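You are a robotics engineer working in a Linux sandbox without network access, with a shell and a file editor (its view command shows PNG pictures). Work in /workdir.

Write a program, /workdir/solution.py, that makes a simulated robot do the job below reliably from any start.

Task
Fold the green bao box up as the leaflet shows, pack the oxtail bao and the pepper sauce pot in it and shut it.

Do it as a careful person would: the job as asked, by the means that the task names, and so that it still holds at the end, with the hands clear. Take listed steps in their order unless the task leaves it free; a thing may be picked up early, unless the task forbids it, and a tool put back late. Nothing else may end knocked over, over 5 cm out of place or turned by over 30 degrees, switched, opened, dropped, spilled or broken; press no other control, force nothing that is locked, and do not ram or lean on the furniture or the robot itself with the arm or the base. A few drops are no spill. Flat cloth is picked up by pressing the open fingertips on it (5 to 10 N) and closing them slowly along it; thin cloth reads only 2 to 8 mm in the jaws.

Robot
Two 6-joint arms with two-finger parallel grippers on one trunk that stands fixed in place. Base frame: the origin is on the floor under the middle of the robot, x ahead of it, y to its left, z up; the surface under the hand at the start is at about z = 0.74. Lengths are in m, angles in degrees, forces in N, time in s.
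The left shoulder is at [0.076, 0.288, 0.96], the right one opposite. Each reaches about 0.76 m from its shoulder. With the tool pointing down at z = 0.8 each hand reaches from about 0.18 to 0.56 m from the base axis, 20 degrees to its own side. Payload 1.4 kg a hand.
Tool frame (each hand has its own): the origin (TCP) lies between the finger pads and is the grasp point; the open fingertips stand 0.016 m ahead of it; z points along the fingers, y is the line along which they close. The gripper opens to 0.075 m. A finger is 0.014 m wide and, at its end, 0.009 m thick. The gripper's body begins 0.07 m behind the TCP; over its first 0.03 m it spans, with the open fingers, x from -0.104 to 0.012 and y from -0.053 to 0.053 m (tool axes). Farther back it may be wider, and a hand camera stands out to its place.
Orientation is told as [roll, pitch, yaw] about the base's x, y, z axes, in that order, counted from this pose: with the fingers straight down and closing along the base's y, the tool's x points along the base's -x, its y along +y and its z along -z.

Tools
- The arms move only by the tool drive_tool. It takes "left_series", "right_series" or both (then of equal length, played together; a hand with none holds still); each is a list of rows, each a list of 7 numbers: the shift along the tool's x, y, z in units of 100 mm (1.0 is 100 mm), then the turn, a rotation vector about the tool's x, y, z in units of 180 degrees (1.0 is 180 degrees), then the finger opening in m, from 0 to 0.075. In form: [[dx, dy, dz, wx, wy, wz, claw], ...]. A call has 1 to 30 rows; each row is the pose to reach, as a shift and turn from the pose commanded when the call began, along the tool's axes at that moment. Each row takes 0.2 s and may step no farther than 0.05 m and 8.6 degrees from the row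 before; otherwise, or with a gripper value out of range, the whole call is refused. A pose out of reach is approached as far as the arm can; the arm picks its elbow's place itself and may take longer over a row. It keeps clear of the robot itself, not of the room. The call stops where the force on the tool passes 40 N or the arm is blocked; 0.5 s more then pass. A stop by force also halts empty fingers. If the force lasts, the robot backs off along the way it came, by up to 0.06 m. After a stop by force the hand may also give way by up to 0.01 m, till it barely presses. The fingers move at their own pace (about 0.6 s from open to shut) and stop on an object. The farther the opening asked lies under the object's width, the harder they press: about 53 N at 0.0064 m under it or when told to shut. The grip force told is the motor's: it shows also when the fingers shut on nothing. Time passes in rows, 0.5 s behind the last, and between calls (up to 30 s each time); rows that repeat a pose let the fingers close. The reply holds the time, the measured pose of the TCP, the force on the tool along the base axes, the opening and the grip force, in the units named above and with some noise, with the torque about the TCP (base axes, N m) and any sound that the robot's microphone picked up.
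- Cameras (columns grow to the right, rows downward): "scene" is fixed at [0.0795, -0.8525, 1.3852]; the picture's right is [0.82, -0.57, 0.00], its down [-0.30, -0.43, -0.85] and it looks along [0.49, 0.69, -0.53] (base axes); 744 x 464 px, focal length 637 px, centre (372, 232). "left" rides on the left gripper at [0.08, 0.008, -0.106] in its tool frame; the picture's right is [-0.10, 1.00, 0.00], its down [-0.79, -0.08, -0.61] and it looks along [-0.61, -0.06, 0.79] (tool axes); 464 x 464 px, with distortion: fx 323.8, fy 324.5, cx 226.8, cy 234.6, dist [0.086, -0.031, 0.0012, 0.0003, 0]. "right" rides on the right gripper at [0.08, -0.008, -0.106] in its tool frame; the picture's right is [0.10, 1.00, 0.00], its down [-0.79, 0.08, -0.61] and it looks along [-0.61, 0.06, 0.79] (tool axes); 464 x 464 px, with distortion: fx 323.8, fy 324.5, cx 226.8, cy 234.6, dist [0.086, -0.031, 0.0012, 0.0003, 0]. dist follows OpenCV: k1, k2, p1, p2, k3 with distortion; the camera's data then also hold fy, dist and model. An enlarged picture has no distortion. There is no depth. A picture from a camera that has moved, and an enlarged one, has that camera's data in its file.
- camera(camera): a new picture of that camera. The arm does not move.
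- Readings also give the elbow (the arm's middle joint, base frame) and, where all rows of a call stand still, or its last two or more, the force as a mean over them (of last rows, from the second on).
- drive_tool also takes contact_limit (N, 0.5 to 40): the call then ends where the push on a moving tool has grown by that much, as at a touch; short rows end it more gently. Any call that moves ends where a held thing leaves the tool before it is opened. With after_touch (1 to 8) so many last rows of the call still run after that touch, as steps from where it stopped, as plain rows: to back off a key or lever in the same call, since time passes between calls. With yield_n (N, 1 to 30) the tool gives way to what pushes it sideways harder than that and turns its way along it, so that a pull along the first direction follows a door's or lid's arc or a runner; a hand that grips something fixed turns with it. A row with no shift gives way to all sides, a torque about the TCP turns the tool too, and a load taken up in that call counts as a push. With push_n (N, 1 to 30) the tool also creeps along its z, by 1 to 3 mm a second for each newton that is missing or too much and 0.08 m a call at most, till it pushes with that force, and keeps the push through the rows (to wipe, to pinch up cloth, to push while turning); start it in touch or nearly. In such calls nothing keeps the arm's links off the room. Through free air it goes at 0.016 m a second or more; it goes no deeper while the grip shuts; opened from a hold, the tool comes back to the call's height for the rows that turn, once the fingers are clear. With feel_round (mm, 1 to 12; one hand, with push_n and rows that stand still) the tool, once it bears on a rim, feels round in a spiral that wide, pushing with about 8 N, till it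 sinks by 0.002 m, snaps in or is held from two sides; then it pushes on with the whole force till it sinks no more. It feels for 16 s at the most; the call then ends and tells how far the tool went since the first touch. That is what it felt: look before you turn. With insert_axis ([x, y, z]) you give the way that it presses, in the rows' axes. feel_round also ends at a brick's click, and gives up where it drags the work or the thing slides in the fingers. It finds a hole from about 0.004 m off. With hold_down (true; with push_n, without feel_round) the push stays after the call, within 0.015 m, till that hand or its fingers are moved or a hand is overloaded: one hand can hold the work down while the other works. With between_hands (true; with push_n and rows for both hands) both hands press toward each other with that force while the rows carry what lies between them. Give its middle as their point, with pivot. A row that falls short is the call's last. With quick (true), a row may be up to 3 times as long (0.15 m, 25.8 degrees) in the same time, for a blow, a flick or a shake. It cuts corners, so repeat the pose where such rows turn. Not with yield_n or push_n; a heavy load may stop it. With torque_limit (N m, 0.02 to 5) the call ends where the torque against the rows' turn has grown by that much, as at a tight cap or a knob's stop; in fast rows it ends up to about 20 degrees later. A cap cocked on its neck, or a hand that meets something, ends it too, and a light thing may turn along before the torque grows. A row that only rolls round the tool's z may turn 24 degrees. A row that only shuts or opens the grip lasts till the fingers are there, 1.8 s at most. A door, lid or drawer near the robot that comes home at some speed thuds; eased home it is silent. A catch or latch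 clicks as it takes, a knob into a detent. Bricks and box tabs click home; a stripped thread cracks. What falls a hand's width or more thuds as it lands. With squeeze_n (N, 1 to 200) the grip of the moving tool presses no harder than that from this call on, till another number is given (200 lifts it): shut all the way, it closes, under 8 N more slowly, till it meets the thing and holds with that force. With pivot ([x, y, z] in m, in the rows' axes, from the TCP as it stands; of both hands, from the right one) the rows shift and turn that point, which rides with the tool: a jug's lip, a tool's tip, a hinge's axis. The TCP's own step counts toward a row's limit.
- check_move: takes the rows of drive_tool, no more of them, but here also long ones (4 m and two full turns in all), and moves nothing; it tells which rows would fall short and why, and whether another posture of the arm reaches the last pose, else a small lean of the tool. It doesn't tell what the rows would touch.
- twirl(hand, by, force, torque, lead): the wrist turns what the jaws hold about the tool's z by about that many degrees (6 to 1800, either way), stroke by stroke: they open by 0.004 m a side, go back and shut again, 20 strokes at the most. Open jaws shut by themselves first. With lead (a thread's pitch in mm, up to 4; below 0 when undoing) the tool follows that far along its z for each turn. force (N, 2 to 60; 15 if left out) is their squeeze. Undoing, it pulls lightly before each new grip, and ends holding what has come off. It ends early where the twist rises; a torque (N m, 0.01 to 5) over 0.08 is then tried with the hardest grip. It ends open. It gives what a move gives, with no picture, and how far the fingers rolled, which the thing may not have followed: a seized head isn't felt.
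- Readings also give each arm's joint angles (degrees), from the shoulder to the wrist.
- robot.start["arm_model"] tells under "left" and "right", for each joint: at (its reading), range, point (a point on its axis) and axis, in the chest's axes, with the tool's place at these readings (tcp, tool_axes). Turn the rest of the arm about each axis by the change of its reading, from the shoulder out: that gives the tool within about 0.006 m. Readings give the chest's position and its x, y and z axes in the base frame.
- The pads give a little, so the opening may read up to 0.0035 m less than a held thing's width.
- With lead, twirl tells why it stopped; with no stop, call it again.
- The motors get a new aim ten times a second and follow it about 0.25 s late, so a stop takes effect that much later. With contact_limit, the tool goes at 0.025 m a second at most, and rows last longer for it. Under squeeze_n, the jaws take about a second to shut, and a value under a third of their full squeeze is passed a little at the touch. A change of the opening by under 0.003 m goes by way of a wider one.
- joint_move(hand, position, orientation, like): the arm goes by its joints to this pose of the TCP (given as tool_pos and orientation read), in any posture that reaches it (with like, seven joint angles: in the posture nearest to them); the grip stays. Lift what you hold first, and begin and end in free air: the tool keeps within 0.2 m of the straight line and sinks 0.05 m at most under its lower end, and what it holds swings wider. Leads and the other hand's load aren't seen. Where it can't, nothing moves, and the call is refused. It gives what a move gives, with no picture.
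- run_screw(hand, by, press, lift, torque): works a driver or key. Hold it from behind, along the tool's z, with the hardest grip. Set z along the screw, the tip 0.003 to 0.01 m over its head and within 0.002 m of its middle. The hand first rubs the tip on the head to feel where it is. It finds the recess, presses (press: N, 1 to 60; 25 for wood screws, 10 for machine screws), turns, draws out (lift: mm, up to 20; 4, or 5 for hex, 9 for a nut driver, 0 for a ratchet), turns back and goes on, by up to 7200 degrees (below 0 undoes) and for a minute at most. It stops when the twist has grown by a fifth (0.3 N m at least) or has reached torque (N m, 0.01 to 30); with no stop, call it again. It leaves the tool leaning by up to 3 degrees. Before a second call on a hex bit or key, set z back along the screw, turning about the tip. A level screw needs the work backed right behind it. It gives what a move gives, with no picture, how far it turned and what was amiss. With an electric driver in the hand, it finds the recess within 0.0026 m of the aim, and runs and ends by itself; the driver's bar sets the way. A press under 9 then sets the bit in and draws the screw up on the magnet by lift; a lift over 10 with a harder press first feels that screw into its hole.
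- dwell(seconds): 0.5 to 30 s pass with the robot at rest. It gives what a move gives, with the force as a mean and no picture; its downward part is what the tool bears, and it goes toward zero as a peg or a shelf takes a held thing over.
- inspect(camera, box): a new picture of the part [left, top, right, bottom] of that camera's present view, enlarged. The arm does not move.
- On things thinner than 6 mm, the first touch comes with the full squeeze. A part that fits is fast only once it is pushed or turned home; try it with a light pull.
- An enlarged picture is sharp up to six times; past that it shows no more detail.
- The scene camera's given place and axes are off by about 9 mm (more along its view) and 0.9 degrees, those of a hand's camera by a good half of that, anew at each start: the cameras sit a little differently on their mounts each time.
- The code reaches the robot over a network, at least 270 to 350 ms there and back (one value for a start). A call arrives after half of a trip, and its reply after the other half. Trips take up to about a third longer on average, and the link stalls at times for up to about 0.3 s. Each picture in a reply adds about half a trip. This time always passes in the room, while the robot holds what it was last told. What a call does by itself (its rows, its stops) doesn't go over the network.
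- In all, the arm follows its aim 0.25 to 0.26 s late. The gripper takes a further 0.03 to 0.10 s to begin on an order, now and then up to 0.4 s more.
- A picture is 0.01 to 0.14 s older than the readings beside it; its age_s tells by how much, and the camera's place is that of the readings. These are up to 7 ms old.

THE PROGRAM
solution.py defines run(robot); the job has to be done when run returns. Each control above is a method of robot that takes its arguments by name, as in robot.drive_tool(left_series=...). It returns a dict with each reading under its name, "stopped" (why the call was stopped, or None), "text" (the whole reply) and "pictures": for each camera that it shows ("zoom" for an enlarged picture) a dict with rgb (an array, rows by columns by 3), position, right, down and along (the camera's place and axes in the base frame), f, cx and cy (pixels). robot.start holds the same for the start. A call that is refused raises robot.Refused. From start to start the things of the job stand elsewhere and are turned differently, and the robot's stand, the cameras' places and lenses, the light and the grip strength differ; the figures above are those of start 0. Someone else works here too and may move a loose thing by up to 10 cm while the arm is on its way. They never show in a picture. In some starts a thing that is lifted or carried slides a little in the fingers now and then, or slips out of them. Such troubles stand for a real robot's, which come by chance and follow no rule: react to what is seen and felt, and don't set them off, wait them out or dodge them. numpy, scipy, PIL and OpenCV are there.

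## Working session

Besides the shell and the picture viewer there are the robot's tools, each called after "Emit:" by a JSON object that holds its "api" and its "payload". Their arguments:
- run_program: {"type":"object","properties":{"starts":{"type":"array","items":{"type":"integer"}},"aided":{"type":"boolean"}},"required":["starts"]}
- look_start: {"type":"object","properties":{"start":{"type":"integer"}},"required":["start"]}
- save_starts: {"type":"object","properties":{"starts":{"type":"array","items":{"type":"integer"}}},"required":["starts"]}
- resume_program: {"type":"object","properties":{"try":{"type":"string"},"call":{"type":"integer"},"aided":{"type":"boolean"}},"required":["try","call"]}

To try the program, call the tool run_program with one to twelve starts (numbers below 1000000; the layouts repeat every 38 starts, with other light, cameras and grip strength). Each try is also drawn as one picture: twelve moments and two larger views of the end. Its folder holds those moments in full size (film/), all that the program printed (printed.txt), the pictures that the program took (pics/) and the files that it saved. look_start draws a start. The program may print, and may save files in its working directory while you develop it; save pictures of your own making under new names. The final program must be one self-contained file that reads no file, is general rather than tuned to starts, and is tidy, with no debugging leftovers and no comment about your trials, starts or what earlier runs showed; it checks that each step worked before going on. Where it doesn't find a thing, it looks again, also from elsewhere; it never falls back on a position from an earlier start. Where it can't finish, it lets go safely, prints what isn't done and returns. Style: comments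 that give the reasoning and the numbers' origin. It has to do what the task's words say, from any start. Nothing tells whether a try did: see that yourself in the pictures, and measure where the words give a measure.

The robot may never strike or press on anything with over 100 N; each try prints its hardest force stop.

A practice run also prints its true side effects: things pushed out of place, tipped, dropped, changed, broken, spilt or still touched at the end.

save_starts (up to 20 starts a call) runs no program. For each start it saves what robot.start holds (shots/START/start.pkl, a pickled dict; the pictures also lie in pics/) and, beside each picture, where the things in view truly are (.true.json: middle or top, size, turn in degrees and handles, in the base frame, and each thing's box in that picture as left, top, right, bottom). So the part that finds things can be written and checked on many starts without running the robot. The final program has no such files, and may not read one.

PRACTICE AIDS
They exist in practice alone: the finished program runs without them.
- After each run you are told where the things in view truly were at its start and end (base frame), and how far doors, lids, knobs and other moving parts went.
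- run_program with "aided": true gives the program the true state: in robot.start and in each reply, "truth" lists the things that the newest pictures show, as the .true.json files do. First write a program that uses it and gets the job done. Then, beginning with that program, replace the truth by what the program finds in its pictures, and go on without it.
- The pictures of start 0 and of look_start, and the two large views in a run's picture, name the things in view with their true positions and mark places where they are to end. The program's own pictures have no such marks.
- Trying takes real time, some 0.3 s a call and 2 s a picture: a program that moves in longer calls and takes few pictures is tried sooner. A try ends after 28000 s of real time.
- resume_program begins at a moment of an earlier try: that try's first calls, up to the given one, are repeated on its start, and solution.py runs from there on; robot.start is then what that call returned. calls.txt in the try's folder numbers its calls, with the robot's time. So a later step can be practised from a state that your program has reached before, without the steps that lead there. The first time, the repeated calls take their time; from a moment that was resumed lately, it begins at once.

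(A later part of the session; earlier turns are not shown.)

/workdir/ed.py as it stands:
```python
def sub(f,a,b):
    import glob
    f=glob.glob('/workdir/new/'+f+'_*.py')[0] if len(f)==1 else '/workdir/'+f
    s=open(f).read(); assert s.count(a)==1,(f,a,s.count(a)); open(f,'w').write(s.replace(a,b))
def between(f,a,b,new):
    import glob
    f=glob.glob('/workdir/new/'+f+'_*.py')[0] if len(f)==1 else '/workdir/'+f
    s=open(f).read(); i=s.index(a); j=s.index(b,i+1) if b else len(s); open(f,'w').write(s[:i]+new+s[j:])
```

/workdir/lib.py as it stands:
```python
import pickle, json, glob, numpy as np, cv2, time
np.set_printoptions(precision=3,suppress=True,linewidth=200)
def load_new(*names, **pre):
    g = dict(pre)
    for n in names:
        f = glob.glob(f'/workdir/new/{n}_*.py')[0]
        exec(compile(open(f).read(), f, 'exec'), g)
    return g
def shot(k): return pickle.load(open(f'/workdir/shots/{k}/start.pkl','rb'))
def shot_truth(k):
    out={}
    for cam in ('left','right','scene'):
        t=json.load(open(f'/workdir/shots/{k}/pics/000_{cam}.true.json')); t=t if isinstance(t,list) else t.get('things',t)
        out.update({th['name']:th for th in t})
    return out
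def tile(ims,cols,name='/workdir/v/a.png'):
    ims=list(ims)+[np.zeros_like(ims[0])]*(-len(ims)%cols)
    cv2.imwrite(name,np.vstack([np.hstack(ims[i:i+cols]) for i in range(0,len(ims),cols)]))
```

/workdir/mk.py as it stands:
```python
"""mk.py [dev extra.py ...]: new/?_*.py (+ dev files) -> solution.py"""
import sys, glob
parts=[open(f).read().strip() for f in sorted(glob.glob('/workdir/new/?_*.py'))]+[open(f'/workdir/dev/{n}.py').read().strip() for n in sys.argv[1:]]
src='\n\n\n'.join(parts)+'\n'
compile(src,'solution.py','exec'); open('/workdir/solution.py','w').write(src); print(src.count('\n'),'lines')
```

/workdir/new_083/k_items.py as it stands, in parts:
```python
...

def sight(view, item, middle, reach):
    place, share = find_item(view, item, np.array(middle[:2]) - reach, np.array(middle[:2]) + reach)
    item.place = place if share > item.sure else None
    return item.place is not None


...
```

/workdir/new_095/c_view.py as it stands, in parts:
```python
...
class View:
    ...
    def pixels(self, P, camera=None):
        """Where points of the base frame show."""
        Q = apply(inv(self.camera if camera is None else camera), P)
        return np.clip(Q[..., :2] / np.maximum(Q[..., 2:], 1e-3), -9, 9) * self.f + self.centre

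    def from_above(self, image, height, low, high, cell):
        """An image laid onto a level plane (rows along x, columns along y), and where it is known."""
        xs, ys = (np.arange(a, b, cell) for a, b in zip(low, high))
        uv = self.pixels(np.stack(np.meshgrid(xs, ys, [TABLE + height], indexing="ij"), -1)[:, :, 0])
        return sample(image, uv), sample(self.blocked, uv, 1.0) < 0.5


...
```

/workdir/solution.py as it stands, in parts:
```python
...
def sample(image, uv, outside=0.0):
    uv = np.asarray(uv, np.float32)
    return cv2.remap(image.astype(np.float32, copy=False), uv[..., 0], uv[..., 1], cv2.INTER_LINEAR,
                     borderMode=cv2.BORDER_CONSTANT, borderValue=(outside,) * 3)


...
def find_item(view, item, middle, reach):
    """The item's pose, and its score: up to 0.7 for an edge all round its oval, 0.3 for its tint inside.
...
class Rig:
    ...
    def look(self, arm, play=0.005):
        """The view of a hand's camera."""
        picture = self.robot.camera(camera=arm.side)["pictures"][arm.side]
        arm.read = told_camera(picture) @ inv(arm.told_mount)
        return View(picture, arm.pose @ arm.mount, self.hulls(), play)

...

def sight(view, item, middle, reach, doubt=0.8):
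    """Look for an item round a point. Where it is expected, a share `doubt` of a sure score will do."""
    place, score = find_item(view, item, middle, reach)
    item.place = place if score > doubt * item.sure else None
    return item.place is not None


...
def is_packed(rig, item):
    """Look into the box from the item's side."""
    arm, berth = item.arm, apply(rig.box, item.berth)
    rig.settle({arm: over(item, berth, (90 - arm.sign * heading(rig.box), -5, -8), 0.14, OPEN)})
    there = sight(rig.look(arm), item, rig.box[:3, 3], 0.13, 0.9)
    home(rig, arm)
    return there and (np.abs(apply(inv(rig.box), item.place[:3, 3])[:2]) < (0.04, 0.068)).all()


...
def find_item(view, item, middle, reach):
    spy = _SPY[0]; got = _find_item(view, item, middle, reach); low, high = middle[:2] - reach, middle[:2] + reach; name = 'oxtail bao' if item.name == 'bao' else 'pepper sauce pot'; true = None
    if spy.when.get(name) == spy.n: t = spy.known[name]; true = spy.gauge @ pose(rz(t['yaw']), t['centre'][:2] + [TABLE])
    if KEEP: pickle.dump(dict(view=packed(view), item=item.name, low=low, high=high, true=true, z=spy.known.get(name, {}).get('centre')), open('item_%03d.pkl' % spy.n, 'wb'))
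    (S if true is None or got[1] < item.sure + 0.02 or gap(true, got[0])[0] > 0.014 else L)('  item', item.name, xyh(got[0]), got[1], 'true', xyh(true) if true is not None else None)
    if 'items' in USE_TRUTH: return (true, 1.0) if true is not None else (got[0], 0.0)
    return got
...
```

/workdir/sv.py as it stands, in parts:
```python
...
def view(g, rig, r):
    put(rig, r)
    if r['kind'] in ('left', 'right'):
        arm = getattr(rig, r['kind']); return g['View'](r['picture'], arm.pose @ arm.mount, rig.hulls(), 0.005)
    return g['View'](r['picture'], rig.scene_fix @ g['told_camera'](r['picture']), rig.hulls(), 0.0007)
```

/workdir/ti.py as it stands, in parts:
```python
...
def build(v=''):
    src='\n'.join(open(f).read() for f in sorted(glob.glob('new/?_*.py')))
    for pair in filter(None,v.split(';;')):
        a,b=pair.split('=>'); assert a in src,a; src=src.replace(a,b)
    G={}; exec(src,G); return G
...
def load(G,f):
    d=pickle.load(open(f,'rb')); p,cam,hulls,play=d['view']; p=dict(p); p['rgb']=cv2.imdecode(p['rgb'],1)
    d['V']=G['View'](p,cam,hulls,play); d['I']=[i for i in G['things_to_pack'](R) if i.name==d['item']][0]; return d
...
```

```bash
cd /workdir && cat tb4.py | head -60; grep -n "def find_item" -A75 new/c_view.py new/g_track.py new/f_survey.py | cut -d- -f2- | head -130; ls runs/096_start34 | head -40; ls runs/096_start34/pics | sed -n 1,80p | tr '\n' ' '
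```

```text
from ti import *
import json
from multiprocessing import Pool
cv2.setNumThreads(1)
name=sys.argv[1]; G=build(sys.argv[2] if sys.argv[2:] else '')
if name=='bao':
    S=pickle.load(open('baoset2.pkl','rb')); O=pickle.load(open('tb_old.pkl','rb')); A=np.array(list(O.values()))
    lo=list(np.argsort(np.where(A[:,1]>0.93,A[:,0],9))[:30]); hi=list(np.argsort(-np.nan_to_num(A[:,5]))[:10])+[600,351,471,372,144]
    inbox=[k for k,d in enumerate(S) if abs(d['true'][1,3])<0.08][::3]
    ks=[k for k in sorted(set(lo+hi+inbox+list(range(0,614,12))+list(range(614,629)))) if k!=617]
    def path(k): a,b=S[k]['f'].split('/'); a=a.split('_'); return 'runs/%s_start%s/item_%s.pkl'%(a[0],a[1],b) if len(a)>1 else 'runs/094_start36/pics/%s_left'%b
    jobs=[(k,path(k),k in hi or k%48==0) for k in ks]
else:
    fs=[f for f in sorted(glob.glob('runs/0[89]*/item_*.pkl')) if pickle.load(open(f,'rb'))['item']!='bao']
    jobs=[(k,f,k%12==0) for k,f in enumerate(fs) if k%2==0]
def one(job):
    k,f,false=job
    if f.endswith('pkl'): d=load(G,f); v,I,t=d['V'],d['I'],d['true']
    else:
        p=json.load(open(f+'.json')); p['rgb']=cv2.imread(f+'.png')[...,::-1]; v=G['View'](p,G['told_camera'](p)); v.blocked|=G['grown'](cv2.morphologyEx((v.light<45).astype(np.uint8),cv2.MORPH_OPEN,np.ones((9,9)))>0,6); v.blocked[330:]=True
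        I=G['things_to_pack'](R)[0]; t=S[k]['true']
    if t is None: return None
    P=G['apply'](t,G['corners']((-.046,.046) if not I.round else (-.027,.027),(-.03,.03),(0,0.043))); uv=v.pixels(G['apply'](t,G['corners']((-.02,.02),(-.015,.015),[.032])))
    vis=1-G['sample'](v.blocked,uv[None],1.0).mean()
    T,s=G['find_item'](v,I,t[:3,3],0.13); e=np.r_[(T[:2,3]-t[:2,3])*1000,0 if I.round or not f.endswith('pkl') else (G['heading'](T)-G['heading'](t)+90)%180-90] if T is not None else np.full(3,99.)
    def tile(T,s):
        c=T[:2,3]; im,known=v.from_above(v.rgb,I.height,c-0.075,c+0.0749,0.001); im=np.clip(im,0,255).astype(np.uint8)[...,::-1].copy(); im[~known]//=2
        a=np.linspace(0,6.28,24); Q=G['apply'](T,np.c_[np.c_[np.cos(a),np.sin(a)]*I.half_axes[:2],a*0])[:,:2]
        for p in (Q-c+0.075)*1000: cv2.circle(im,(int(p[1]),int(p[0])),1,(255,0,255),-1)
        cv2.putText(im,'%d %.2f'%(k,s),(2,12),0,0.45,(0,255,255),1); return im[:150,:150]
    r=dict(k=k,s=s,e=e,vis=vis,tile=tile(T if T is not None else t,s),o=np.nan,h=v.camera[2,3]-.74,rough=not f.endswith('pkl'),inbox=abs(t[1,3])<0.08); u=(t[:2,3]-v.camera[:2,3]); r['along']=e[:2]@u/np.linalg.norm(u)
    if false or r['inbox'] and k%2==0:
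        m=np.zeros(v.blocked.shape,np.uint8); cv2.fillConvexPoly(m,cv2.convexHull(v.pixels(P).astype(np.int32)),1); v.blocked=v.blocked|(m>0)
        T,o=G['find_item'](v,I,*((np.array([0.43,0.27 if name=='bao' else -0.27]),np.array([0.34,0.36])) if false else (t[:3,3],0.13)))
        if T is not None: T,o2=G['find_item'](v,I,T[:3,3],0.1)
        if T is not None: r.update(o=o2,o1=o,ftile=tile(T,o2))
    return r
with Pool(2) as p: Rs=[r for r in p.map(one,jobs,2) if r]
good=[r for r in Rs if r['vis']>0.99]; s=np.array([r['s'] for r in good]); F=sorted([r for r in Rs if r['o']>0],key=lambda r:-r['o'])
print(len(Rs),'true',np.percentile(s,[0,2,10,50]).round(2),'false',[(r['k'],round(r['o'],2),round(r['o1'],2)) for r in F[:8]])
c=[r for r in good if r['h']<0.3 and not r['rough'] and np.abs(r['e'][:2]).max()<16]
print('close: min',min(r['s'] for r in c),'err',np.abs([r['e'] for r in c]).mean(0).round(1),np.abs([r['e'] for r in c]).max(0).round(1),'along %.1f sd %.1f'%(np.mean([r['along'] for r in c]),np.std([r['along'] for r in c])))
print('wrong',[(r['k'],round(r['s'],2),r['e'].round().tolist()) for r in good if np.abs(r['e'][:2]).max()>=16]); print('36',[round(r['s'],2) for r in Rs if r['rough']]); print('inbox',sorted(round(r['s'],2) for r in good if r['inbox'])[:8],'false',[round(r['o'],2) for r in F if r['inbox']][:5])
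T=[r['tile'] for r in sorted(good,key=lambda r:r['s'])[:24]]+[r['ftile'] for r in F[:12]]
cv2.imwrite('v/a.png',np.vstack([np.hstack(T[k:k+12]) for k in range(0,36,12)]))
new/c_view.py:114:def find_item(view, item, middle, reach):
115-    """The item's pose, and its score: up to 0.7 for an edge all round its oval, 0.3 for its tint inside.
116-
117-    The table may be lighter or darker than the item, so of the brightness only the edge's line counts.
118-    Slopes as gentle as a shadow's are taken out.
119-    """
120-    cell, low, high = 0.0015, middle[:2] - reach, middle[:2] + reach
121-    logs, known = view.from_above(np.log(view.rgb + 15), item.height, low, high, cell)
122-    plain = known & (view.from_above(view.card, item.height, low, high, cell)[0] < 0.5)
123-    tint, light, size = logs @ item.tint, logs.mean(2), np.array(item.half_axes) / cell
124-    if not plain.any():
125-        return pose(None, middle), 0.0
126-
127-    def band(image, fine, wide):
128-        return cv2.GaussianBlur(image, (0, 0), fine) - cv2.GaussianBlur(image, (0, 0), wide)
129-
130-    def slope(image, faint):       # as a complex number, of length 1 on a clear edge
131-        rows, columns = np.gradient(image)
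132-        return (rows + 1j * columns) / np.sqrt(rows ** 2 + columns ** 2 + faint ** 2) * ~grown(~known, 3)
133-
134-    inward, line = slope(band(tint, 1.3, 6), 0.008), slope(band(light, 0.8, 3), 0.01) ** 2
135-    line += 0.7 * inward ** 2 * (1 - np.abs(line))
136-    maps = [cv2.GaussianBlur(part.astype(np.float32), (0, 0), 0.8)
137-            for z in (0.25 * inward, 0.45 * line) for part in (z.real, z.imag)]
138-    # An item has 0.1 to 0.35 more tint than the grey table. The floor has too, but is under half as bright.
139-    tinted = np.interp(cv2.GaussianBlur(tint, (0, 0), 1.5) - np.percentile(tint[plain], 35),
140-                       (0.03, 0.07, 0.45, 0.6), (0, 1, 1, 0))
141-    tinted *= plain * np.clip((light - np.percentile(light[plain], 70) + 1.0) / 0.3, 0, 1)
142-    blob = 0.4 * cv2.dilate(band(tinted.astype(np.float32), size[1] / 2, size[1] * 2), np.ones((13, 13)))
143-
144-    sight = np.r_[middle[:2], TABLE + item.height] - view.camera[:3, 3]
145-    circle = np.exp(1j * np.linspace(0, 2 * np.pi, 96, endpoint=False))
146-    circle, best = np.array([circle.real, circle.imag]), (-1, None)
147-    for turn in np.arange(0, 180, 180 if item.round else 5):
148-        # Seen aslant, a domed top is drawn out along the line of sight.
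149-        axes = np.c_[rz(turn)[:2, :2] * size[:2], np.clip(sight[:2] / sight[2], -2.5, 2.5) * size[2]]
150-        oval = np.linalg.cholesky(axes @ axes.T)
151-        normal = -np.exp(1j * np.angle([1, 1j] @ np.linalg.solve(oval.T, circle)))
152-        cells, score = tuple(np.round(oval @ circle + 36).astype(int)), blob
153-        for image, wanted in zip(maps, (normal.real, normal.imag, (normal ** 2).real, (normal ** 2).imag)):
154-            kernel = np.zeros((73, 73), np.float32)
155-            np.add.at(kernel, cells, wanted / len(wanted))
156-            score = score + cv2.filter2D(image, -1, kernel, borderType=cv2.BORDER_CONSTANT)
157-        _, top, _, (column, row) = cv2.minMaxLoc(score)
158-        if top > best[0]:
159-            best = top, pose(rz(turn), np.r_[low + np.array([row, column]) * cell, TABLE])
160-    return best[1], best[0]
calls.txt
film
film.png
item_041.pkl
item_043.pkl
item_044.pkl
item_046.pkl
item_047.pkl
item_049.pkl
item_050.pkl
item_052.pkl
item_058.pkl
item_061.pkl
item_064.pkl
item_073.pkl
item_075.pkl
item_078.pkl
item_081.pkl
item_084.pkl
item_093.pkl
item_425.pkl
item_428.pkl
item_431.pkl
item_441.pkl
item_447.pkl
item_454.pkl
item_457.pkl
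item_460.pkl
item_470.pkl
log.txt
pics
printed.txt
see_097.pkl
see_108.pkl
see_116.pkl
see_126.pkl
see_171.pkl
see_185.pkl
see_206.pkl
see_219.pkl
000_left.json 000_left.png 000_right.json 000_right.png 000_scene.json 000_scene.png 002_scene.json 002_scene.png 003_zoom.json 003_zoom.png 006_left.json 006_left.png 008_left.json 008_left.png 011_left.json 011_left.png 013_left.json 013_left.png 016_left.json 016_left.png 018_left.json 018_left.png 021_left.json 021_left.png 023_left.json 023_left.png 027_right.json 027_right.png 030_right.json 030_right.png 032_right.json 032_right.png 035_right.json 035_right.png 037_right.json 037_right.png 040_right.json 040_right.png 042_right.json 042_right.png 045_right.json 045_right.png 047_right.json 047_right.png 050_zoom.json 050_zoom.png 051_scene.json 051_scene.png 054_left.json 054_left.png 055_scene.json 055_scene.png 058_left.json 058_left.png 059_scene.json 059_scene.png 062_left.json 062_left.png 063_scene.json 063_scene.png 066_left.json 066_left.png 073_left.json 073_left.png 076_left.json 076_left.png 080_left.json 080_left.png 091_left.json 091_left.png 093_scene.json 093_scene.png 096_right.json 096_right.png 099_right.json 099_right.png 103_right.json 103_right.png 113_right.json 113_right.png 
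```

```bash
cd /workdir && for s in 34 36 56 31416; do echo == $s; grep -h " item " runs/096_start$s/log.txt | cut -c1-140; done
```

```text
== 34
==   item bao (483,315,70.0) 0.462 true (490,312,82.6)
==   item bao (483,315,70.0) 0.463 true (490,312,82.6)
==   item bao (462,320,90.0) 0.457 true (490,312,82.6)
==   item bao (462,320,90.0) 0.442 true (490,312,82.6)
==   item bao (483,314,70.0) 0.511 true (490,312,82.6)
==   item bao (483,314,70.0) 0.517 true (490,312,82.6)
==   item bao (265,287,90.0) 0.432 true (490,312,82.6)
==   item bao (265,287,100.0) 0.404 true (490,312,82.6)
==   item bao (483,314,70.0) 0.491 true (490,312,82.6)
==   item bao (483,314,70.0) 0.494 true (490,312,82.6)
==   item bao (237,14,95.0) 0.331 true (490,312,82.6)
==   item bao (238,14,95.0) 0.336 true (490,312,82.6)
==   item bao (270,68,110.0) 0.42 true (490,312,82.6)
==   item bao (268,5,70.0) 0.443 true (490,312,82.6)
==   item bao (271,393,95.0) 0.477 true (490,312,82.6)
==   item bao (271,393,95.0) 0.461 true (490,312,82.6)
  item bao (487,314,80.0) 0.699 true (490,312,82.6)
  item bao (489,314,80.0) 0.716 true (490,312,82.6)
  item bao (487,315,80.0) 0.706 true (490,312,82.6)
  item bao (398,497,120.0) 0.712 true (406,494,121.6)
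  item sauce pot (450,-345,0.0) 0.876 true (448,-344,37.6)
  item sauce pot (450,-345,0.0) 0.887 true (448,-344,37.6)
  item sauce pot (450,-345,0.0) 0.922 true (448,-344,37.6)
  item sauce pot (450,-345,0.0) 0.89 true (448,-344,37.6)
  item sauce pot (450,-345,0.0) 0.871 true (448,-344,37.6)
  item sauce pot (368,-410,0.0) 0.847 true (368,-408,37.6)
  item bao (402,494,125.0) 0.722 true (405,493,121.6)
  item bao (402,492,125.0) 0.741 true (405,493,121.6)
  item bao (402,492,125.0) 0.757 true (405,493,121.6)
==   item bao (403,36,80.0) 0.488 true (405,34,88.6)
==   item bao (403,31,95.0) 0.597 true (405,34,88.6)
  item sauce pot (368,-408,0.0) 0.954 true (367,-409,37.6)
  item sauce pot (368,-407,0.0) 0.797 true (367,-409,37.6)
  item sauce pot (370,-407,0.0) 0.778 true (367,-409,37.6)
  item sauce pot (400,-46,0.0) 0.883 true (400,-50,64.6)
== 36
  item bao (477,438,55.0) 0.728 true (479,439,48.8)
  item bao (477,438,55.0) 0.726 true (479,439,48.8)
  item bao (475,447,40.0) 0.751 true (479,439,48.8)
  item bao (475,448,35.0) 0.752 true (479,439,48.8)
  item bao (475,448,30.0) 0.736 true (479,439,48.8)
  item bao (400,502,0.0) 0.68 true (401,498,7.8)
  item sauce pot (482,-154,0.0) 0.948 true (480,-155,-103.2)
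  item sauce pot (481,-154,0.0) 0.938 true (480,-155,-103.2)
  item sauce pot (480,-156,0.0) 0.961 true (480,-155,-103.2)
  item sauce pot (480,-156,0.0) 0.903 true (480,-155,-103.2)
  item sauce pot (480,-156,0.0) 0.881 true (480,-155,-103.2)
  item sauce pot (367,-412,0.0) 0.923 true (370,-408,-103.2)
  item bao (397,502,5.0) 0.721 true (395,498,8.3)
  item bao (398,500,5.0) 0.731 true (395,498,8.3)
  item bao (402,500,175.0) 0.738 true (395,498,8.3)
  item bao (418,32,90.0) 0.775 true (415,37,-83.7)
  item sauce pot (368,-410,0.0) 0.967 true (372,-410,-102.7)
  item sauce pot (370,-409,0.0) 0.875 true (372,-410,-102.7)
  item sauce pot (370,-409,0.0) 0.797 true (372,-410,-102.7)
  item sauce pot (419,-45,0.0) 0.804 true (418,-48,-74.7)
== 56
  item bao (486,474,150.0) 0.748 true (484,477,-32.4)
  item bao (486,474,150.0) 0.754 true (484,477,-32.4)
  item bao (490,476,145.0) 0.704 true (484,477,-32.4)
  item bao (490,476,145.0) 0.71 true (484,477,-32.4)
  item bao (490,476,145.0) 0.709 true (484,477,-32.4)
  item bao (400,502,145.0) 0.705 true (394,499,-27.4)
  item sauce pot (502,-202,0.0) 0.939 true (504,-203,36.6)
  item sauce pot (502,-202,0.0) 0.941 true (504,-203,36.6)
  item sauce pot (501,-206,0.0) 0.944 true (504,-203,36.6)
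  item sauce pot (501,-206,0.0) 0.854 true (504,-203,36.6)
  item sauce pot (499,-206,0.0) 0.844 true (504,-203,36.6)
  item sauce pot (368,-410,0.0) 0.894 true (374,-409,36.6)
  item bao (403,500,140.0) 0.752 true (402,499,-28.4)
  item bao (403,498,140.0) 0.719 true (402,499,-28.4)
  item bao (401,497,150.0) 0.704 true (402,499,-28.4)
  item bao (421,34,100.0) 0.757 true (420,36,-76.4)
  item sauce pot (370,-408,0.0) 0.926 true (367,-409,35.6)
  item sauce pot (370,-407,0.0) 0.813 true (367,-409,35.6)
  item sauce pot (370,-407,0.0) 0.781 true (367,-409,35.6)
  item sauce pot (421,-45,0.0) 0.829 true (421,-48,61.6)
== 31416
  item bao (376,314,110.0) 0.687 true (375,312,101.7)
  item bao (376,312,110.0) 0.693 true (375,312,101.7)
  item bao (372,311,105.0) 0.72 true (375,312,101.7)
  item bao (372,311,105.0) 0.736 true (375,312,101.7)
  item bao (372,312,105.0) 0.71 true (375,312,101.7)
  item bao (398,498,120.0) 0.76 true (404,497,115.7)
  item sauce pot (492,-394,0.0) 0.961 true (491,-395,154.7)
  item sauce pot (492,-394,0.0) 0.949 true (491,-395,154.7)
  item sauce pot (487,-396,0.0) 0.913 true (491,-395,154.7)
  item sauce pot (487,-396,0.0) 0.887 true (491,-395,154.7)
  item sauce pot (489,-396,0.0) 0.874 true (491,-395,154.7)
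  item sauce pot (366,-412,0.0) 0.851 true (370,-409,154.7)
  item bao (400,499,120.0) 0.768 true (401,497,116.0)
  item bao (400,496,120.0) 0.784 true (401,497,116.0)
  item bao (400,496,120.0) 0.781 true (401,497,116.0)
  item bao (414,34,100.0) 0.781 true (416,39,96.0)
  item sauce pot (368,-410,0.0) 0.972 true (371,-409,155.0)
  item sauce pot (370,-409,0.0) 0.838 true (371,-409,155.0)
  item sauce pot (370,-409,0.0) 0.774 true (371,-409,155.0)
  item sauce pot (411,-46,0.0) 0.901 true (411,-49,-177.0)
```

```bash
cd /workdir && cat ti.py | head -30; cat > t34.py <<'E'
from ti import *
G=build('')
T=[]
for n in ('041','043','044','047','052','058','441','447'):
    d=load(G,f'runs/096_start34/item_{n}.pkl'); v,I,t=d['V'],d['I'],d['true']
    c=t[:2,3]; im,known=v.from_above(v.rgb,I.height,c-0.1,c+0.0999,0.001); im=np.clip(im,0,255).astype(np.uint8)[...,::-1].copy(); im[~known]//=2
    a=cv2.resize(np.clip(v.rgb,0,255).astype(np.uint8)[...,::-1],(200,200)); cv2.putText(a,n,(2,12),0,0.45,(0,255,255),1)
    T.append(np.vstack([a,im[:200,:200]]))
cv2.imwrite('v/a.png',np.hstack(T))
E
python3 t34.py
```

```text
import sys,os,glob,pickle,time
from lib import *
G=load_new('a','b','c','d','e','g','k','m') if False else None
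def build(v=''):
    src='\n'.join(open(f).read() for f in sorted(glob.glob('new/?_*.py')))
    for pair in filter(None,v.split(';;')):
        a,b=pair.split('=>'); assert a in src,a; src=src.replace(a,b)
    G={}; exec(src,G); return G
class R: left=right=None
def load(G,f):
    d=pickle.load(open(f,'rb')); p,cam,hulls,play=d['view']; p=dict(p); p['rgb']=cv2.imdecode(p['rgb'],1)
    d['V']=G['View'](p,cam,hulls,play); d['I']=[i for i in G['things_to_pack'](R) if i.name==d['item']][0]; return d
if __name__=='__main__':
    G=build(sys.argv[2] if sys.argv[2:] else ''); tiles=[]
    for f in sorted(glob.glob(os.environ.get('PAT','runs/0[78]*/item_*.pkl'))):
        if pickle.load(open(f,'rb'))['item']!=sys.argv[1]: continue
        d=load(G,f); T,s=G['find_item'](d['V'],d['I'],d['low'],d['high']); t=d['true']; v=d['V']
        e='' if t is None else '%5.1f %5.1f %5.1f'%(*(T[:2,3]-t[:2,3])*1000,(G['heading'](T)-G['heading'](t)+90)%180-90)
        print(len(tiles),f[5:-4].replace('start','').replace('item_',''),'%.2f'%s,e,'h=%.2f'%(v.camera[2,3]-0.74))
        c=(t if t is not None else T)[:2,3]
        im,known=v.from_above(v.rgb,d['I'].height,c-0.075,c+0.0749,0.001); im=np.clip(im,0,255).astype(np.uint8)[...,::-1].copy(); im[~known]//=2
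        a=np.linspace(0,6.28,24); P=G['apply'](T,np.c_[np.c_[np.cos(a),np.sin(a)]*d['I'].half_axes,a*0])[:,:2]
        for p in (P-c+0.075)*1000: cv2.circle(im,(int(p[1]),int(p[0])),1,(255,0,255),-1)
        cv2.putText(im,'%d %.2f'%(len(tiles),s),(2,12),0,0.45,(0,255,255),1); tiles.append(im[:150,:150])
    while len(tiles)%11: tiles.append(tiles[0]*0)
    if os.path.exists('v/a.png'): os.remove('v/a.png')
    cv2.imwrite('v/a.png',np.vstack([np.hstack(tiles[k:k+11]) for k in range(0,len(tiles),11)]))
```

View /workdir/v/a.png

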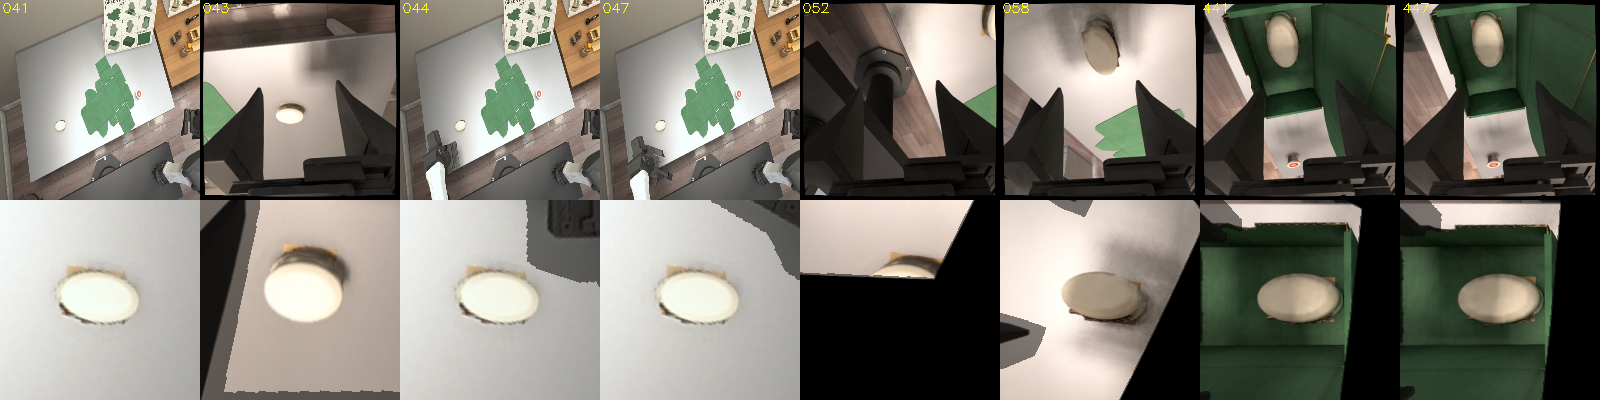

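```bash
cd /workdir && cat > t34.py <<'E'
from ti import *
from multiprocessing import Pool
cv2.setNumThreads(1)
V={'now':'','noblob':'blob = 0.4 *=>blob = 0.0 *',
 'cap':'np.percentile(tint[plain], 35),=>min(np.percentile(tint[plain], 35), np.percentile((np.log(view.rgb + 15) @ item.tint)[(view.card < 0.5) & ~view.blocked & (view.light > 60)], 35)),'}
Gs={k:build(v) for k,v in V.items()}
G=Gs['now']
fs=[]
for f in sorted(glob.glob('runs/0[89]*/item_[3-6]*.pkl')):
    d=pickle.load(open(f,'rb'))
    if d['true'] is not None and abs(d['true'][1,3])<0.08 and d['item']=='bao': fs.append(f)
print(len(fs)); fs=fs[::2]+['runs/096_start34/item_441.pkl','runs/096_start34/item_447.pkl']
def one(f):
    d=load(G,f); v,I,t=d['V'],d['I'],d['true']; r=[g['find_item'](v,I,t[:3,3]*[1,0,1],0.13)[1] for g in Gs.values()]
    P=G['apply'](t,G['corners']((-.046,.046),(-.03,.03),(0,0.043)))
    m=np.zeros(v.blocked.shape,np.uint8); cv2.fillConvexPoly(m,cv2.convexHull(v.pixels(P).astype(np.int32)),1); v.blocked=v.blocked|(m>0)
    T,s=G['find_item'](v,I,t[:3,3]*[1,0,1],0.13)
    return f[5:-4],np.round(r+[s],2),(T[:2,3]-t[:2,3]*[1,0]).round(3)
with Pool(2) as p:
    for r in p.map(one,fs): print(*r)
E
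time python3 t34.py; grep -n "class View" -A40 new/c_view.py | head -70
```

```text
54
080_start3/item_464 [0.75 0.45 0.75 0.23] [-0.078  0.04 ]
081_start6/item_417 [0.74 0.45 0.74 0.22] [ 0.032 -0.094]
082_start10/item_395 [0.77 0.48 0.77 0.25] [ 0.032 -0.09 ]
082_start18/item_401 [0.74 0.44 0.74 0.2 ] [ 0.023 -0.097]
083_start38/item_394 [0.7  0.42 0.7  0.21] [ 0.029 -0.096]
083_start43/item_389 [0.75 0.45 0.75 0.2 ] [ 0.026 -0.092]
083_start49/item_386 [0.77 0.48 0.77 0.23] [ 0.044 -0.092]
084_start39/item_402 [0.54 0.48 0.76 0.3 ] [-0.085  0.046]
084_start44/item_401 [0.75 0.46 0.75 0.19] [ 0.024 -0.084]
084_start51/item_419 [0.78 0.48 0.78 0.2 ] [ 0.022 -0.1  ]
084_start78/item_401 [0.76 0.46 0.76 0.19] [ 0.011 -0.044]
085_start48/item_396 [0.75 0.46 0.75 0.24] [ 0.029 -0.097]
085_start53/item_418 [0.75 0.45 0.75 0.18] [-0.009 -0.042]
085_start57/item_392 [0.76 0.46 0.76 0.19] [ 0.025 -0.088]
086_start42/item_491 [0.79 0.49 0.79 0.19] [-0.055  0.046]
086_start80/item_505 [0.76 0.47 0.76 0.21] [-0.018 -0.102]
086_start82/item_472 [0.76 0.46 0.76 0.23] [ 0.007 -0.091]
086_start86/item_427 [0.77 0.47 0.77 0.25] [ 0.036 -0.096]
087_start85/item_441 [0.77 0.47 0.77 0.22] [ 0.038 -0.092]
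087_start88/item_451 [0.78 0.48 0.78 0.22] [-0.061  0.03 ]
087_start91/item_439 [0.75 0.45 0.75 0.19] [-0.009 -0.094]
092_start136/item_430 [0.76 0.47 0.76 0.2 ] [-0.06   0.034]
092_start25/item_455 [0.77 0.47 0.77 0.21] [-0.024 -0.098]
092_start26/item_438 [0.73 0.43 0.73 0.21] [ 0.04 -0.13]
092_start64/item_421 [0.73 0.44 0.73 0.25] [ 0.039 -0.078]
096_start34/item_441 [0.5  0.46 0.75 0.42] [-0.122 -0.001]
096_start36/item_415 [0.77 0.48 0.77 0.21] [ 0.026 -0.098]
096_start34/item_441 [0.5  0.46 0.75 0.42] [-0.122 -0.001]
096_start34/item_447 [0.74 0.45 0.74 0.45] [-0.124  0.001]
18:class View:
19-    """A picture freed of lens distortion, its camera's true pose, and what the robot hides in it."""
20-
21-    def __init__(self, picture, camera, hulls=(), play=0.005):
22-        self.camera = camera
23-        self.play = play             # by how many radians the camera may look past its pose
24-        self.f = np.array([picture["f"], picture.get("fy", picture["f"])])
25-        self.centre = np.array([picture["cx"], picture["cy"]]) - 0.5      # pixel centres at whole numbers
26-        lens = np.array([[self.f[0], 0, self.centre[0]], [0, self.f[1], self.centre[1]], [0, 0, 1]])
27-        distortion = np.array(picture.get("dist", np.zeros(5)), float)
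28-        self.rgb = cv2.undistort(picture["rgb"].astype(np.float32), lens, distortion)
29-        self.light = self.rgb.mean(2)
30-        self.green = self.rgb[..., 1] - 0.5 * (self.rgb[..., 0] + self.rgb[..., 2])
31-        # Green lies 0.3 to 0.6 of the brightness over red and blue on the card, 0.06 at most on grey.
32-        red, green, blue = cv2.split(cv2.GaussianBlur(self.rgb, (0, 0), 0.8))
33-        self.card = (green - np.maximum(red, blue) > 0.09 * green + 2) & (self.light > 0)
34-        robot = np.zeros(self.light.shape, np.uint8)
35-        for hull in hulls:
36-            if apply(inv(camera), hull)[:, 2].min() > 0.02:
37-                cv2.fillConvexPoly(robot, cv2.convexHull(self.pixels(hull).astype(np.int32)), 1)
38-        border = cv2.undistort(np.ones_like(self.light), lens, distortion) < 0.99
39-        self.blocked = grown((grown(robot, max(8, int(0.008 * self.f[0]))) & ~self.card) | border, 2)
40-
41-    def pixels(self, P, camera=None):
42-        """Where points of the base frame show."""
43-        Q = apply(inv(self.camera if camera is None else camera), P)
44-        return np.clip(Q[..., :2] / np.maximum(Q[..., 2:], 1e-3), -9, 9) * self.f + self.centre
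45-
46-    def from_above(self, image, height, low, high, cell):
47-        """An image laid onto a level plane (rows along x, columns along y), and where it is known."""
48-        xs, ys = (np.arange(a, b, cell) for a, b in zip(low, high))
49-        uv = self.pixels(np.stack(np.meshgrid(xs, ys, [TABLE + height], indexing="ij"), -1)[:, :, 0])
50-        return sample(image, uv), sample(self.blocked, uv, 1.0) < 0.5
51-
52-
53-def find_blank(view, turns):
54-    """The pose of the flat blank that best covers the green in a view, and the share that agrees."""
55-    cell, low = 0.005, np.array([-0.15, -0.75])
56-    card, known = view.from_above(view.card, 0, low, (1.0, 0.85), cell)
57-    evidence = ((2 * card - 1) * known).astype(np.float32)
58-    grid = np.stack(np.meshgrid(*[np.arange(-64, 65) * cell] * 2, [0], indexing="ij"), -1)[:, :, 0]
real	0m23.690s
user	0m44.410s
sys	0m0.648s
```

```bash
cd /workdir && cat > t34.py <<'E'
from ti import *
from multiprocessing import Pool
cv2.setNumThreads(1)
G=build('')
fs=[]
for f in sorted(glob.glob('runs/0[89]*/item_[3-6]*.pkl')):
    d=pickle.load(open(f,'rb'))
    if d['true'] is not None and abs(d['true'][1,3])<0.08: fs.append(f)
def one(f):
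    d=load(G,f); v,I,t=d['V'],d['I'],d['true']; c=t[:3,3]*[1,0,1]; out=[]
    for reach in (0.13,0.22):
        T,s=G['find_item'](v,I,c,reach); out+=[s,np.linalg.norm((T-t)[:2,3])]
    P=G['apply'](t,G['corners']((-.046,.046) if not I.round else (-.027,.027),(-.03,.03),(0,0.043)))
    m=np.zeros(v.blocked.shape,np.uint8); cv2.fillConvexPoly(m,cv2.convexHull(v.pixels(P).astype(np.int32)),1); v.blocked=v.blocked|(m>0)
    T,s=G['find_item'](v,I,c,0.22)
    return I.name,f[5:-4],out+[s,(np.abs(T[:2,3]-c[:2])<(0.04,0.068)).all()]
with Pool(2) as p: R=p.map(one,fs)
for n in ('bao','sauce pot'):
    A=np.array([r[2] for r in R if r[0]==n],float); print(n,len(A))
    print(' .13',np.sort(A[:,0])[:6].round(2),A[:,1].max().round(3),' .22',np.sort(A[:,2])[:6].round(2),A[:,3].max().round(3),'false',np.sort(A[:,4])[-5:].round(2),'false in box',np.sort(A[:,4]*A[:,5])[-5:].round(2))
E
time python3 t34.py
```

```text
bao 54
 .13 [0.5  0.54 0.65 0.7  0.72 0.73] 0.009  .22 [0.71 0.71 0.72 0.73 0.73 0.74] 0.009 false [0.39 0.41 0.42 0.44 0.45] false in box [0. 0. 0. 0. 0.]
sauce pot 52
 .13 [0.77 0.79 0.79 0.79 0.79 0.79] 0.005  .22 [0.78 0.8  0.8  0.81 0.81 0.81] 0.005 false [0.28 0.28 0.28 0.28 0.29] false in box [0.28 0.28 0.28 0.28 0.29]
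real	1m9.451s
user	2m5.927s
sys	0m2.570s
```

```bash
cd /workdir && python3 - <<'E'
from ed import *
sub('k','''def sight(view, item, middle, reach, doubt=0.8):
    """Look for an item round a point. Where it is expected, a share `doubt` of a sure score will do."""
    place, score = find_item(view, item, middle, reach)
    item.place = place if score > doubt * item.sure else None''','''def sight(view, item, middle, reach):
    """Look for an item round a point. Where it is expected, less than a sure score will do."""
    place, score = find_item(view, item, middle, reach)
    item.place = place if score > 0.8 * item.sure else None''')
sub('k','''    there = sight(rig.look(arm), item, rig.box[:3, 3], 0.13, 0.9)
''','''    there = sight(rig.look(arm), item, rig.box[:3, 3], 0.22)       # takes in table to compare its tint with
''')
E
grep -n "sight(" new/*.py; python3 mk.py && awk 'length>120' solution.py | wc -l; python3 -m pyflakes solution.py 2>&1 | head; grep -n "open(\|pickle\|truth\|S(" solution.py | head; rm -rf new_096; cp -r new new_096; python3 -c "
import random; r=random.SystemRandom(); L=r.sample(range(38),12); print([l+38*r.randrange(30,26000) for l in L], L)"
```

```text
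new/g_track.py:48:    def in_sight(self, eye):
new/g_track.py:78:        shown = shape.in_sight(self.eye) & (sample(self.view.blocked, uv[None], 1.0)[0] == 0) & (shape.shows > 0.1)
new/k_items.py:25:def sight(view, item, middle, reach):
new/k_items.py:117:        if not sight(rig.look(arm), item, point, 0.15):
new/k_items.py:152:                if not sight(rig.look(arm), item, item.parking, 0.06):
new/k_items.py:164:    there = sight(rig.look(arm), item, rig.box[:3, 3], 0.22)       # takes in table to compare its tint with
2033 lines
0
python3.13: No module named pyflakes
[110462, 602732, 984307, 525893, 103294, 706135, 955680, 196866, 787589, 526198, 810610, 567384] [34, 14, 31, 11, 10, 19, 18, 26, 1, 12, 32, 6]
```

```bash
cd /workdir && python3 -c "
import solution; print(solution.run)" && cp solution.py final_096.py
```

```text
<function run at 0x7f1506445da0>
```

Emit:
{"api": "run_program", "payload": {"starts": [110462,602732,984307,525893,103294,706135,955680,196866,787589,526198,810610,567384], "aided": false}}

```text
start 110462: the program ran to its end; ended at 1256 s after 551 calls; force stops 0; side effects: none; picture: runs/097_start110462/film.png
truly, at the start (base frame, m): green bao box middle [0.518, -0.158, 0.741], turned 15.0 degrees; oxtail bao middle [0.488, 0.312, 0.761], turned 83.0 degrees; green bao box inside top [0.517, -0.154, 0.742], turned 15.0 degrees; pepper sauce pot middle [0.45, -0.344, 0.756], turned 38.0 degrees; green bao box left front ear middle [0.43, -0.272, 0.741], turned to -0.0 degrees (shut 90.0, open 0.0); green bao box left inner wall middle [0.328, -0.208, 0.741], turned to 0.0 degrees (shut 90.0, open 0.0); green bao box left wall top middle [0.363, -0.199, 0.741], turned to 0.0 degrees (shut 90.0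, open 0.0); green bao box left outer wall middle [0.397, -0.189, 0.741], turned to -0.0 degrees (shut 90.0, open 0.0); green bao box front wall middle [0.54, -0.244, 0.741], turned to 0.0 degrees (shut 90.0, open 0.0); green bao box left back ear middle [0.386, -0.102, 0.741], turned to 0.0 degrees (shut 90.0, open 0.0); green bao box back wall middle [0.495, -0.071, 0.741], turned to -0.0 degrees (shut 90.0, open 0.0); green bao box left lid wing middle [0.368, -0.012, 0.741], turned to 0.0 degrees (shut 90.0, open 0.0); green bao box right front ear middle [0.649, -0.214, 0.741], turned to -0.0 degrees (shut 90.0, open 0.0); green bao box lid middle [0.472, 0.014, 0.741], turned to -0.0 degrees (shut 90.0, open 0.0); green bao box right outer wall middle [0.638, -0.126, 0.741], turned to -0.0 degrees (shut 90.0, open 0.0); green bao box right back ear middle [0.605, -0.044, 0.741], turned to 0.0 degrees (shut 90.0, open 0.0)
truly, at the end (base frame, m): green bao box middle [0.41, -0.002, 0.741], turned -91.0 degrees; green bao box right wall top middle [0.409, -0.091, 0.808], turned to 87.6 degrees (shut 90.0, open 0.0); green bao box left wall top middle [0.411, 0.086, 0.808], turned to 85.0 degrees (shut 90.0, open 0.0); green bao box right outer wall middle [0.409, -0.093, 0.775], turned to 89.6 degrees (shut 90.0, open 0.0); green bao box right lid wing middle [0.411, -0.084, 0.781], turned to 91.3 degrees (shut 90.0, open 0.0); green bao box right inner wall middle [0.409, -0.088, 0.775], turned to 91.8 degrees (shut 90.0, open 0.0); green bao box left outer wall middle [0.411, 0.089, 0.775], turned to 89.6 degrees (shut 90.0, open 0.0); green bao box left lid wing middle [0.413, 0.08, 0.781], turned to 89.2 degrees (shut 90.0, open 0.0); green bao box left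 inner wall middle [0.411, 0.084, 0.775], turned to 94.4 degrees (shut 90.0, open 0.0); green bao box lid middle [0.412, -0.002, 0.806], turned to 92.8 degrees (shut 90.0, open 0.0); green bao box front wall middle [0.354, -0.002, 0.774], turned to 90.0 degrees (shut 90.0, open 0.0); green bao box tuck flap middle [0.357, -0.002, 0.773], turned to 86.7 degrees (shut 90.0, open 0.0); green bao box back wall middle [0.467, -0.003, 0.775], turned to 89.4 degrees (shut 90.0, open 0.0)
truly, parts that move: green bao box left front ear turns from 90 (shut) to 0 (open) degrees: -0 at the start, -11.1 to 162.6 on the way, 89.5 at the end; green bao box left inner wall turns from 90 (shut) to 0 (open) degrees: 0 at the start, 0 to 137 on the way, 94.4 at the end; green bao box left wall top turns from 90 (shut) to 0 (open) degrees: 0 at the start, -0.6 to 87.7 on the way, 85 at the end; green bao box left outer wall turns from 90 (shut) to 0 (open) degrees: -0 at the start, -0.7 to 90.4 on the way, 89.6 at the end; green bao box front wall turns from 90 (shut) to 0 (open) degrees: 0 at the start, 0 to 146.3 on the way, 90 at the end; green bao box left back ear turns from 90 (shut) to 0 (open) degrees: 0 at the start, -13.7 to 163.7 on the way, 89.5 at the end; green bao box back wall turns from 90 (shut) to 0 (open) degrees: -0 at the start, -0.1 to 147.2 on the way, 89.4 at the end; green bao box left lid wing turns from 90 (shut) to 0 (open) degrees: 0 at the start, -37.9 to 161.9 on the way, 89.2 at the end
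The box is folded, packed and shut.

start 602732: the program ran to its end; ended at 1128 s after 495 calls; force stops 0; side effects: none; picture: runs/097_start602732/film.png
truly, at the start (base frame, m): green bao box middle [0.396, 0.047, 0.741], turned -66.0 degrees; oxtail bao middle [0.46, 0.339, 0.761], turned 97.0 degrees; green bao box inside top [0.399, 0.049, 0.742], turned -66.0 degrees; pepper sauce pot middle [0.551, -0.407, 0.756], turned 119.0 degrees; green bao box right front ear middle [0.361, -0.092, 0.741], turned to -0.0 degrees (shut 90.0, open 0.0); green bao box right inner wall middle [0.474, -0.132, 0.741], turned to 0.0 degrees (shut 90.0, open 0.0); green bao box right wall top middle [0.46, -0.1, 0.741], turned to 0.0 degrees (shut 90.0, open 0.0); green bao box right outer wall middle [0.446, -0.067, 0.741], turned to -0.0 degrees (shut 90.0, open 0.0); green bao box front wall middle [0.314, 0.011, 0.741], turned to 0.0 degrees (shut 90.0, open 0.0); green bao box right back ear middle [0.522, -0.022, 0.741], turned to 0.0 degrees (shut 90.0, open 0.0); green bao box back wall middle [0.478, 0.083, 0.741], turned to -0.0 degrees (shut 90.0, open 0.0); green bao box left inner wall middle [0.317, 0.226, 0.741], turned to 0.0 degrees (shut 90.0, open 0.0); green bao box left front ear middle [0.27, 0.116, 0.741], turned to -0.0 degrees (shut 90.0, open 0.0); green bao box right lid wing middle [0.603, 0.02, 0.741], turned to 0.0 degrees (shut 90.0, open 0.0); green bao box left wall top middle [0.332, 0.194, 0.741], turned to 0.0 degrees (shut 90.0, open 0.0); green bao box left outer wall middle [0.346, 0.161, 0.741], turned to -0.0 degrees (shut 90.0, open 0.0)
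truly, at the end (base frame, m): green bao box middle [0.418, 0.0, 0.741], turned -90.0 degrees; green bao box right wall top middle [0.418, -0.089, 0.808], turned to 87.8 degrees (shut 90.0, open 0.0); green bao box left wall top middle [0.418, 0.089, 0.808], turned to 84.8 degrees (shut 90.0, open 0.0); green bao box right outer wall middle [0.418, -0.091, 0.775], turned to 89.6 degrees (shut 90.0, open 0.0); green bao box right lid wing middle [0.421, -0.083, 0.781], turned to 89.2 degrees (shut 90.0, open 0.0); green bao box left outer wall middle [0.418, 0.091, 0.775], turned to 89.6 degrees (shut 90.0, open 0.0); green bao box right inner wall middle [0.418, -0.086, 0.775], turned to 91.6 degrees (shut 90.0, open 0.0); green bao box left lid wing middle [0.421, 0.082, 0.781], turned to 89.5 degrees (shut 90.0, open 0.0); green bao box left inner wall middle [0.418, 0.086, 0.775], turned to 94.6 degrees (shut 90.0, open 0.0); green bao box lid middle [0.42, 0.0, 0.806], turned to 93.5 degrees (shut 90.0, open 0.0); green bao box front wall middle [0.362, 0.0, 0.774], turned to 89.6 degrees (shut 90.0, open 0.0); green bao box tuck flap middle [0.365, 0.0, 0.773], turned to 86.0 degrees (shut 90.0, open 0.0); green bao box back wall middle [0.475, 0.0, 0.775], turned to 88.7 degrees (shut 90.0, open 0.0); leaflet middle [0.753, -0.373, 0.873], turned -94.0 degrees
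truly, parts that move: green bao box right front ear turns from 90 (shut) to 0 (open) degrees: -0 at the start, -12.8 to 161.7 on the way, 89.5 at the end; green bao box right inner wall turns from 90 (shut) to 0 (open) degrees: 0 at the start, 0 to 107.3 on the way, 91.6 at the end; green bao box right wall top turns from 90 (shut) to 0 (open) degrees: 0 at the start, -0.7 to 100.5 on the way, 87.8 at the end; green bao box right outer wall turns from 90 (shut) to 0 (open) degrees: -0 at the start, -1.8 to 89.8 on the way, 89.6 at the end; green bao box front wall turns from 90 (shut) to 0 (open) degrees: 0 at the start, 0 to 147.2 on the way, 89.6 at the end; green bao box right back ear turns from 90 (shut) to 0 (open) degrees: 0 at the start, -14.5 to 164.3 on the way, 89.5 at the end; green bao box back wall turns from 90 (shut) to 0 (open) degrees: -0 at the start, -0.1 to 147.6 on the way, 88.7 at the end; green bao box left inner wall turns from 90 (shut) to 0 (open) degrees: 0 at the start, 0 to 139.5 on the way, 94.6 at the end
The box is folded, packed and shut.

start 984307: the program ran to its end; ended at 1160 s after 515 calls; force stops 0; side effects: none; picture: runs/097_start984307/film.png
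truly, at the start (base frame, m): green bao box middle [0.409, 0.058, 0.741], turned -61.0 degrees; oxtail bao middle [0.473, 0.358, 0.761], turned 32.0 degrees; green bao box inside top [0.412, 0.06, 0.742], turned -61.0 degrees; pepper sauce pot middle [0.457, -0.338, 0.756], turned -171.0 degrees; green bao box left wall top middle [0.33, 0.198, 0.741], turned to 0.0 degrees (shut 90.0, open 0.0); green bao box left front ear middle [0.277, 0.114, 0.741], turned to -0.0 degrees (shut 90.0, open 0.0); green bao box left outer wall middle [0.348, 0.167, 0.741], turned to -0.0 degrees (shut 90.0, open 0.0); green bao box left inner wall middle [0.313, 0.229, 0.741], turned to 0.0 degrees (shut 90.0, open 0.0); green bao box left back ear middle [0.43, 0.2, 0.741], turned to 0.0 degrees (shut 90.0, open 0.0); green bao box front wall middle [0.331, 0.014, 0.741], turned to 0.0 degrees (shut 90.0, open 0.0); green bao box back wall middle [0.487, 0.102, 0.741], turned to -0.0 degrees (shut 90.0, open 0.0); green bao box left lid wing middle [0.512, 0.239, 0.741], turned to 0.0 degrees (shut 90.0, open 0.0); green bao box right front ear middle [0.388, -0.084, 0.741], turned to -0.0 degrees (shut 90.0, open 0.0); green bao box lid middle [0.564, 0.145, 0.741], turned to -0.0 degrees (shut 90.0, open 0.0); green bao box right outer wall middle [0.47, -0.051, 0.741], turned to -0.0 degrees (shut 90.0, open 0.0); square curry jar middle [0.455, -0.72, 0.79], turned -98.0 degrees
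truly, at the end (base frame, m): green bao box right wall top middle [0.415, -0.09, 0.808], turned to 87.7 degrees (shut 90.0, open 0.0); green bao box left wall top middle [0.412, 0.088, 0.808], turned to 85.2 degrees (shut 90.0, open 0.0); green bao box right outer wall middle [0.415, -0.092, 0.775], turned to 89.6 degrees (shut 90.0, open 0.0); green bao box right lid wing middle [0.415, -0.084, 0.781], turned to 89.2 degrees (shut 90.0, open 0.0); green bao box right front ear middle [0.383, -0.09, 0.773], turned to 89.5 degrees (shut 90.0, open 0.0); green bao box left outer wall middle [0.412, 0.09, 0.775], turned to 89.6 degrees (shut 90.0, open 0.0); green bao box right inner wall middle [0.415, -0.087, 0.775], turned to 91.7 degrees (shut 90.0, open 0.0); green bao box left front ear middle [0.381, 0.087, 0.773], turned to 89.5 degrees (shut 90.0, open 0.0); green bao box left lid wing middle [0.413, 0.081, 0.781], turned to 91.0 degrees (shut 90.0, open 0.0); green bao box left inner wall middle [0.412, 0.085, 0.775], turned to 94.2 degrees (shut 90.0, open 0.0); green bao box lid middle [0.413, -0.001, 0.806], turned to 91.0 degrees (shut 90.0, open 0.0); green bao box front wall middle [0.357, -0.002, 0.774], turned to 89.2 degrees (shut 90.0, open 0.0); green bao box tuck flap middle [0.359, -0.002, 0.773], turned to 88.6 degrees (shut 90.0, open 0.0); green bao box back wall middle [0.469, 0.0, 0.775], turned to 91.1 degrees (shut 90.0, open 0.0); leaflet middle [0.716, -0.266, 0.873], turned -99.0 degrees
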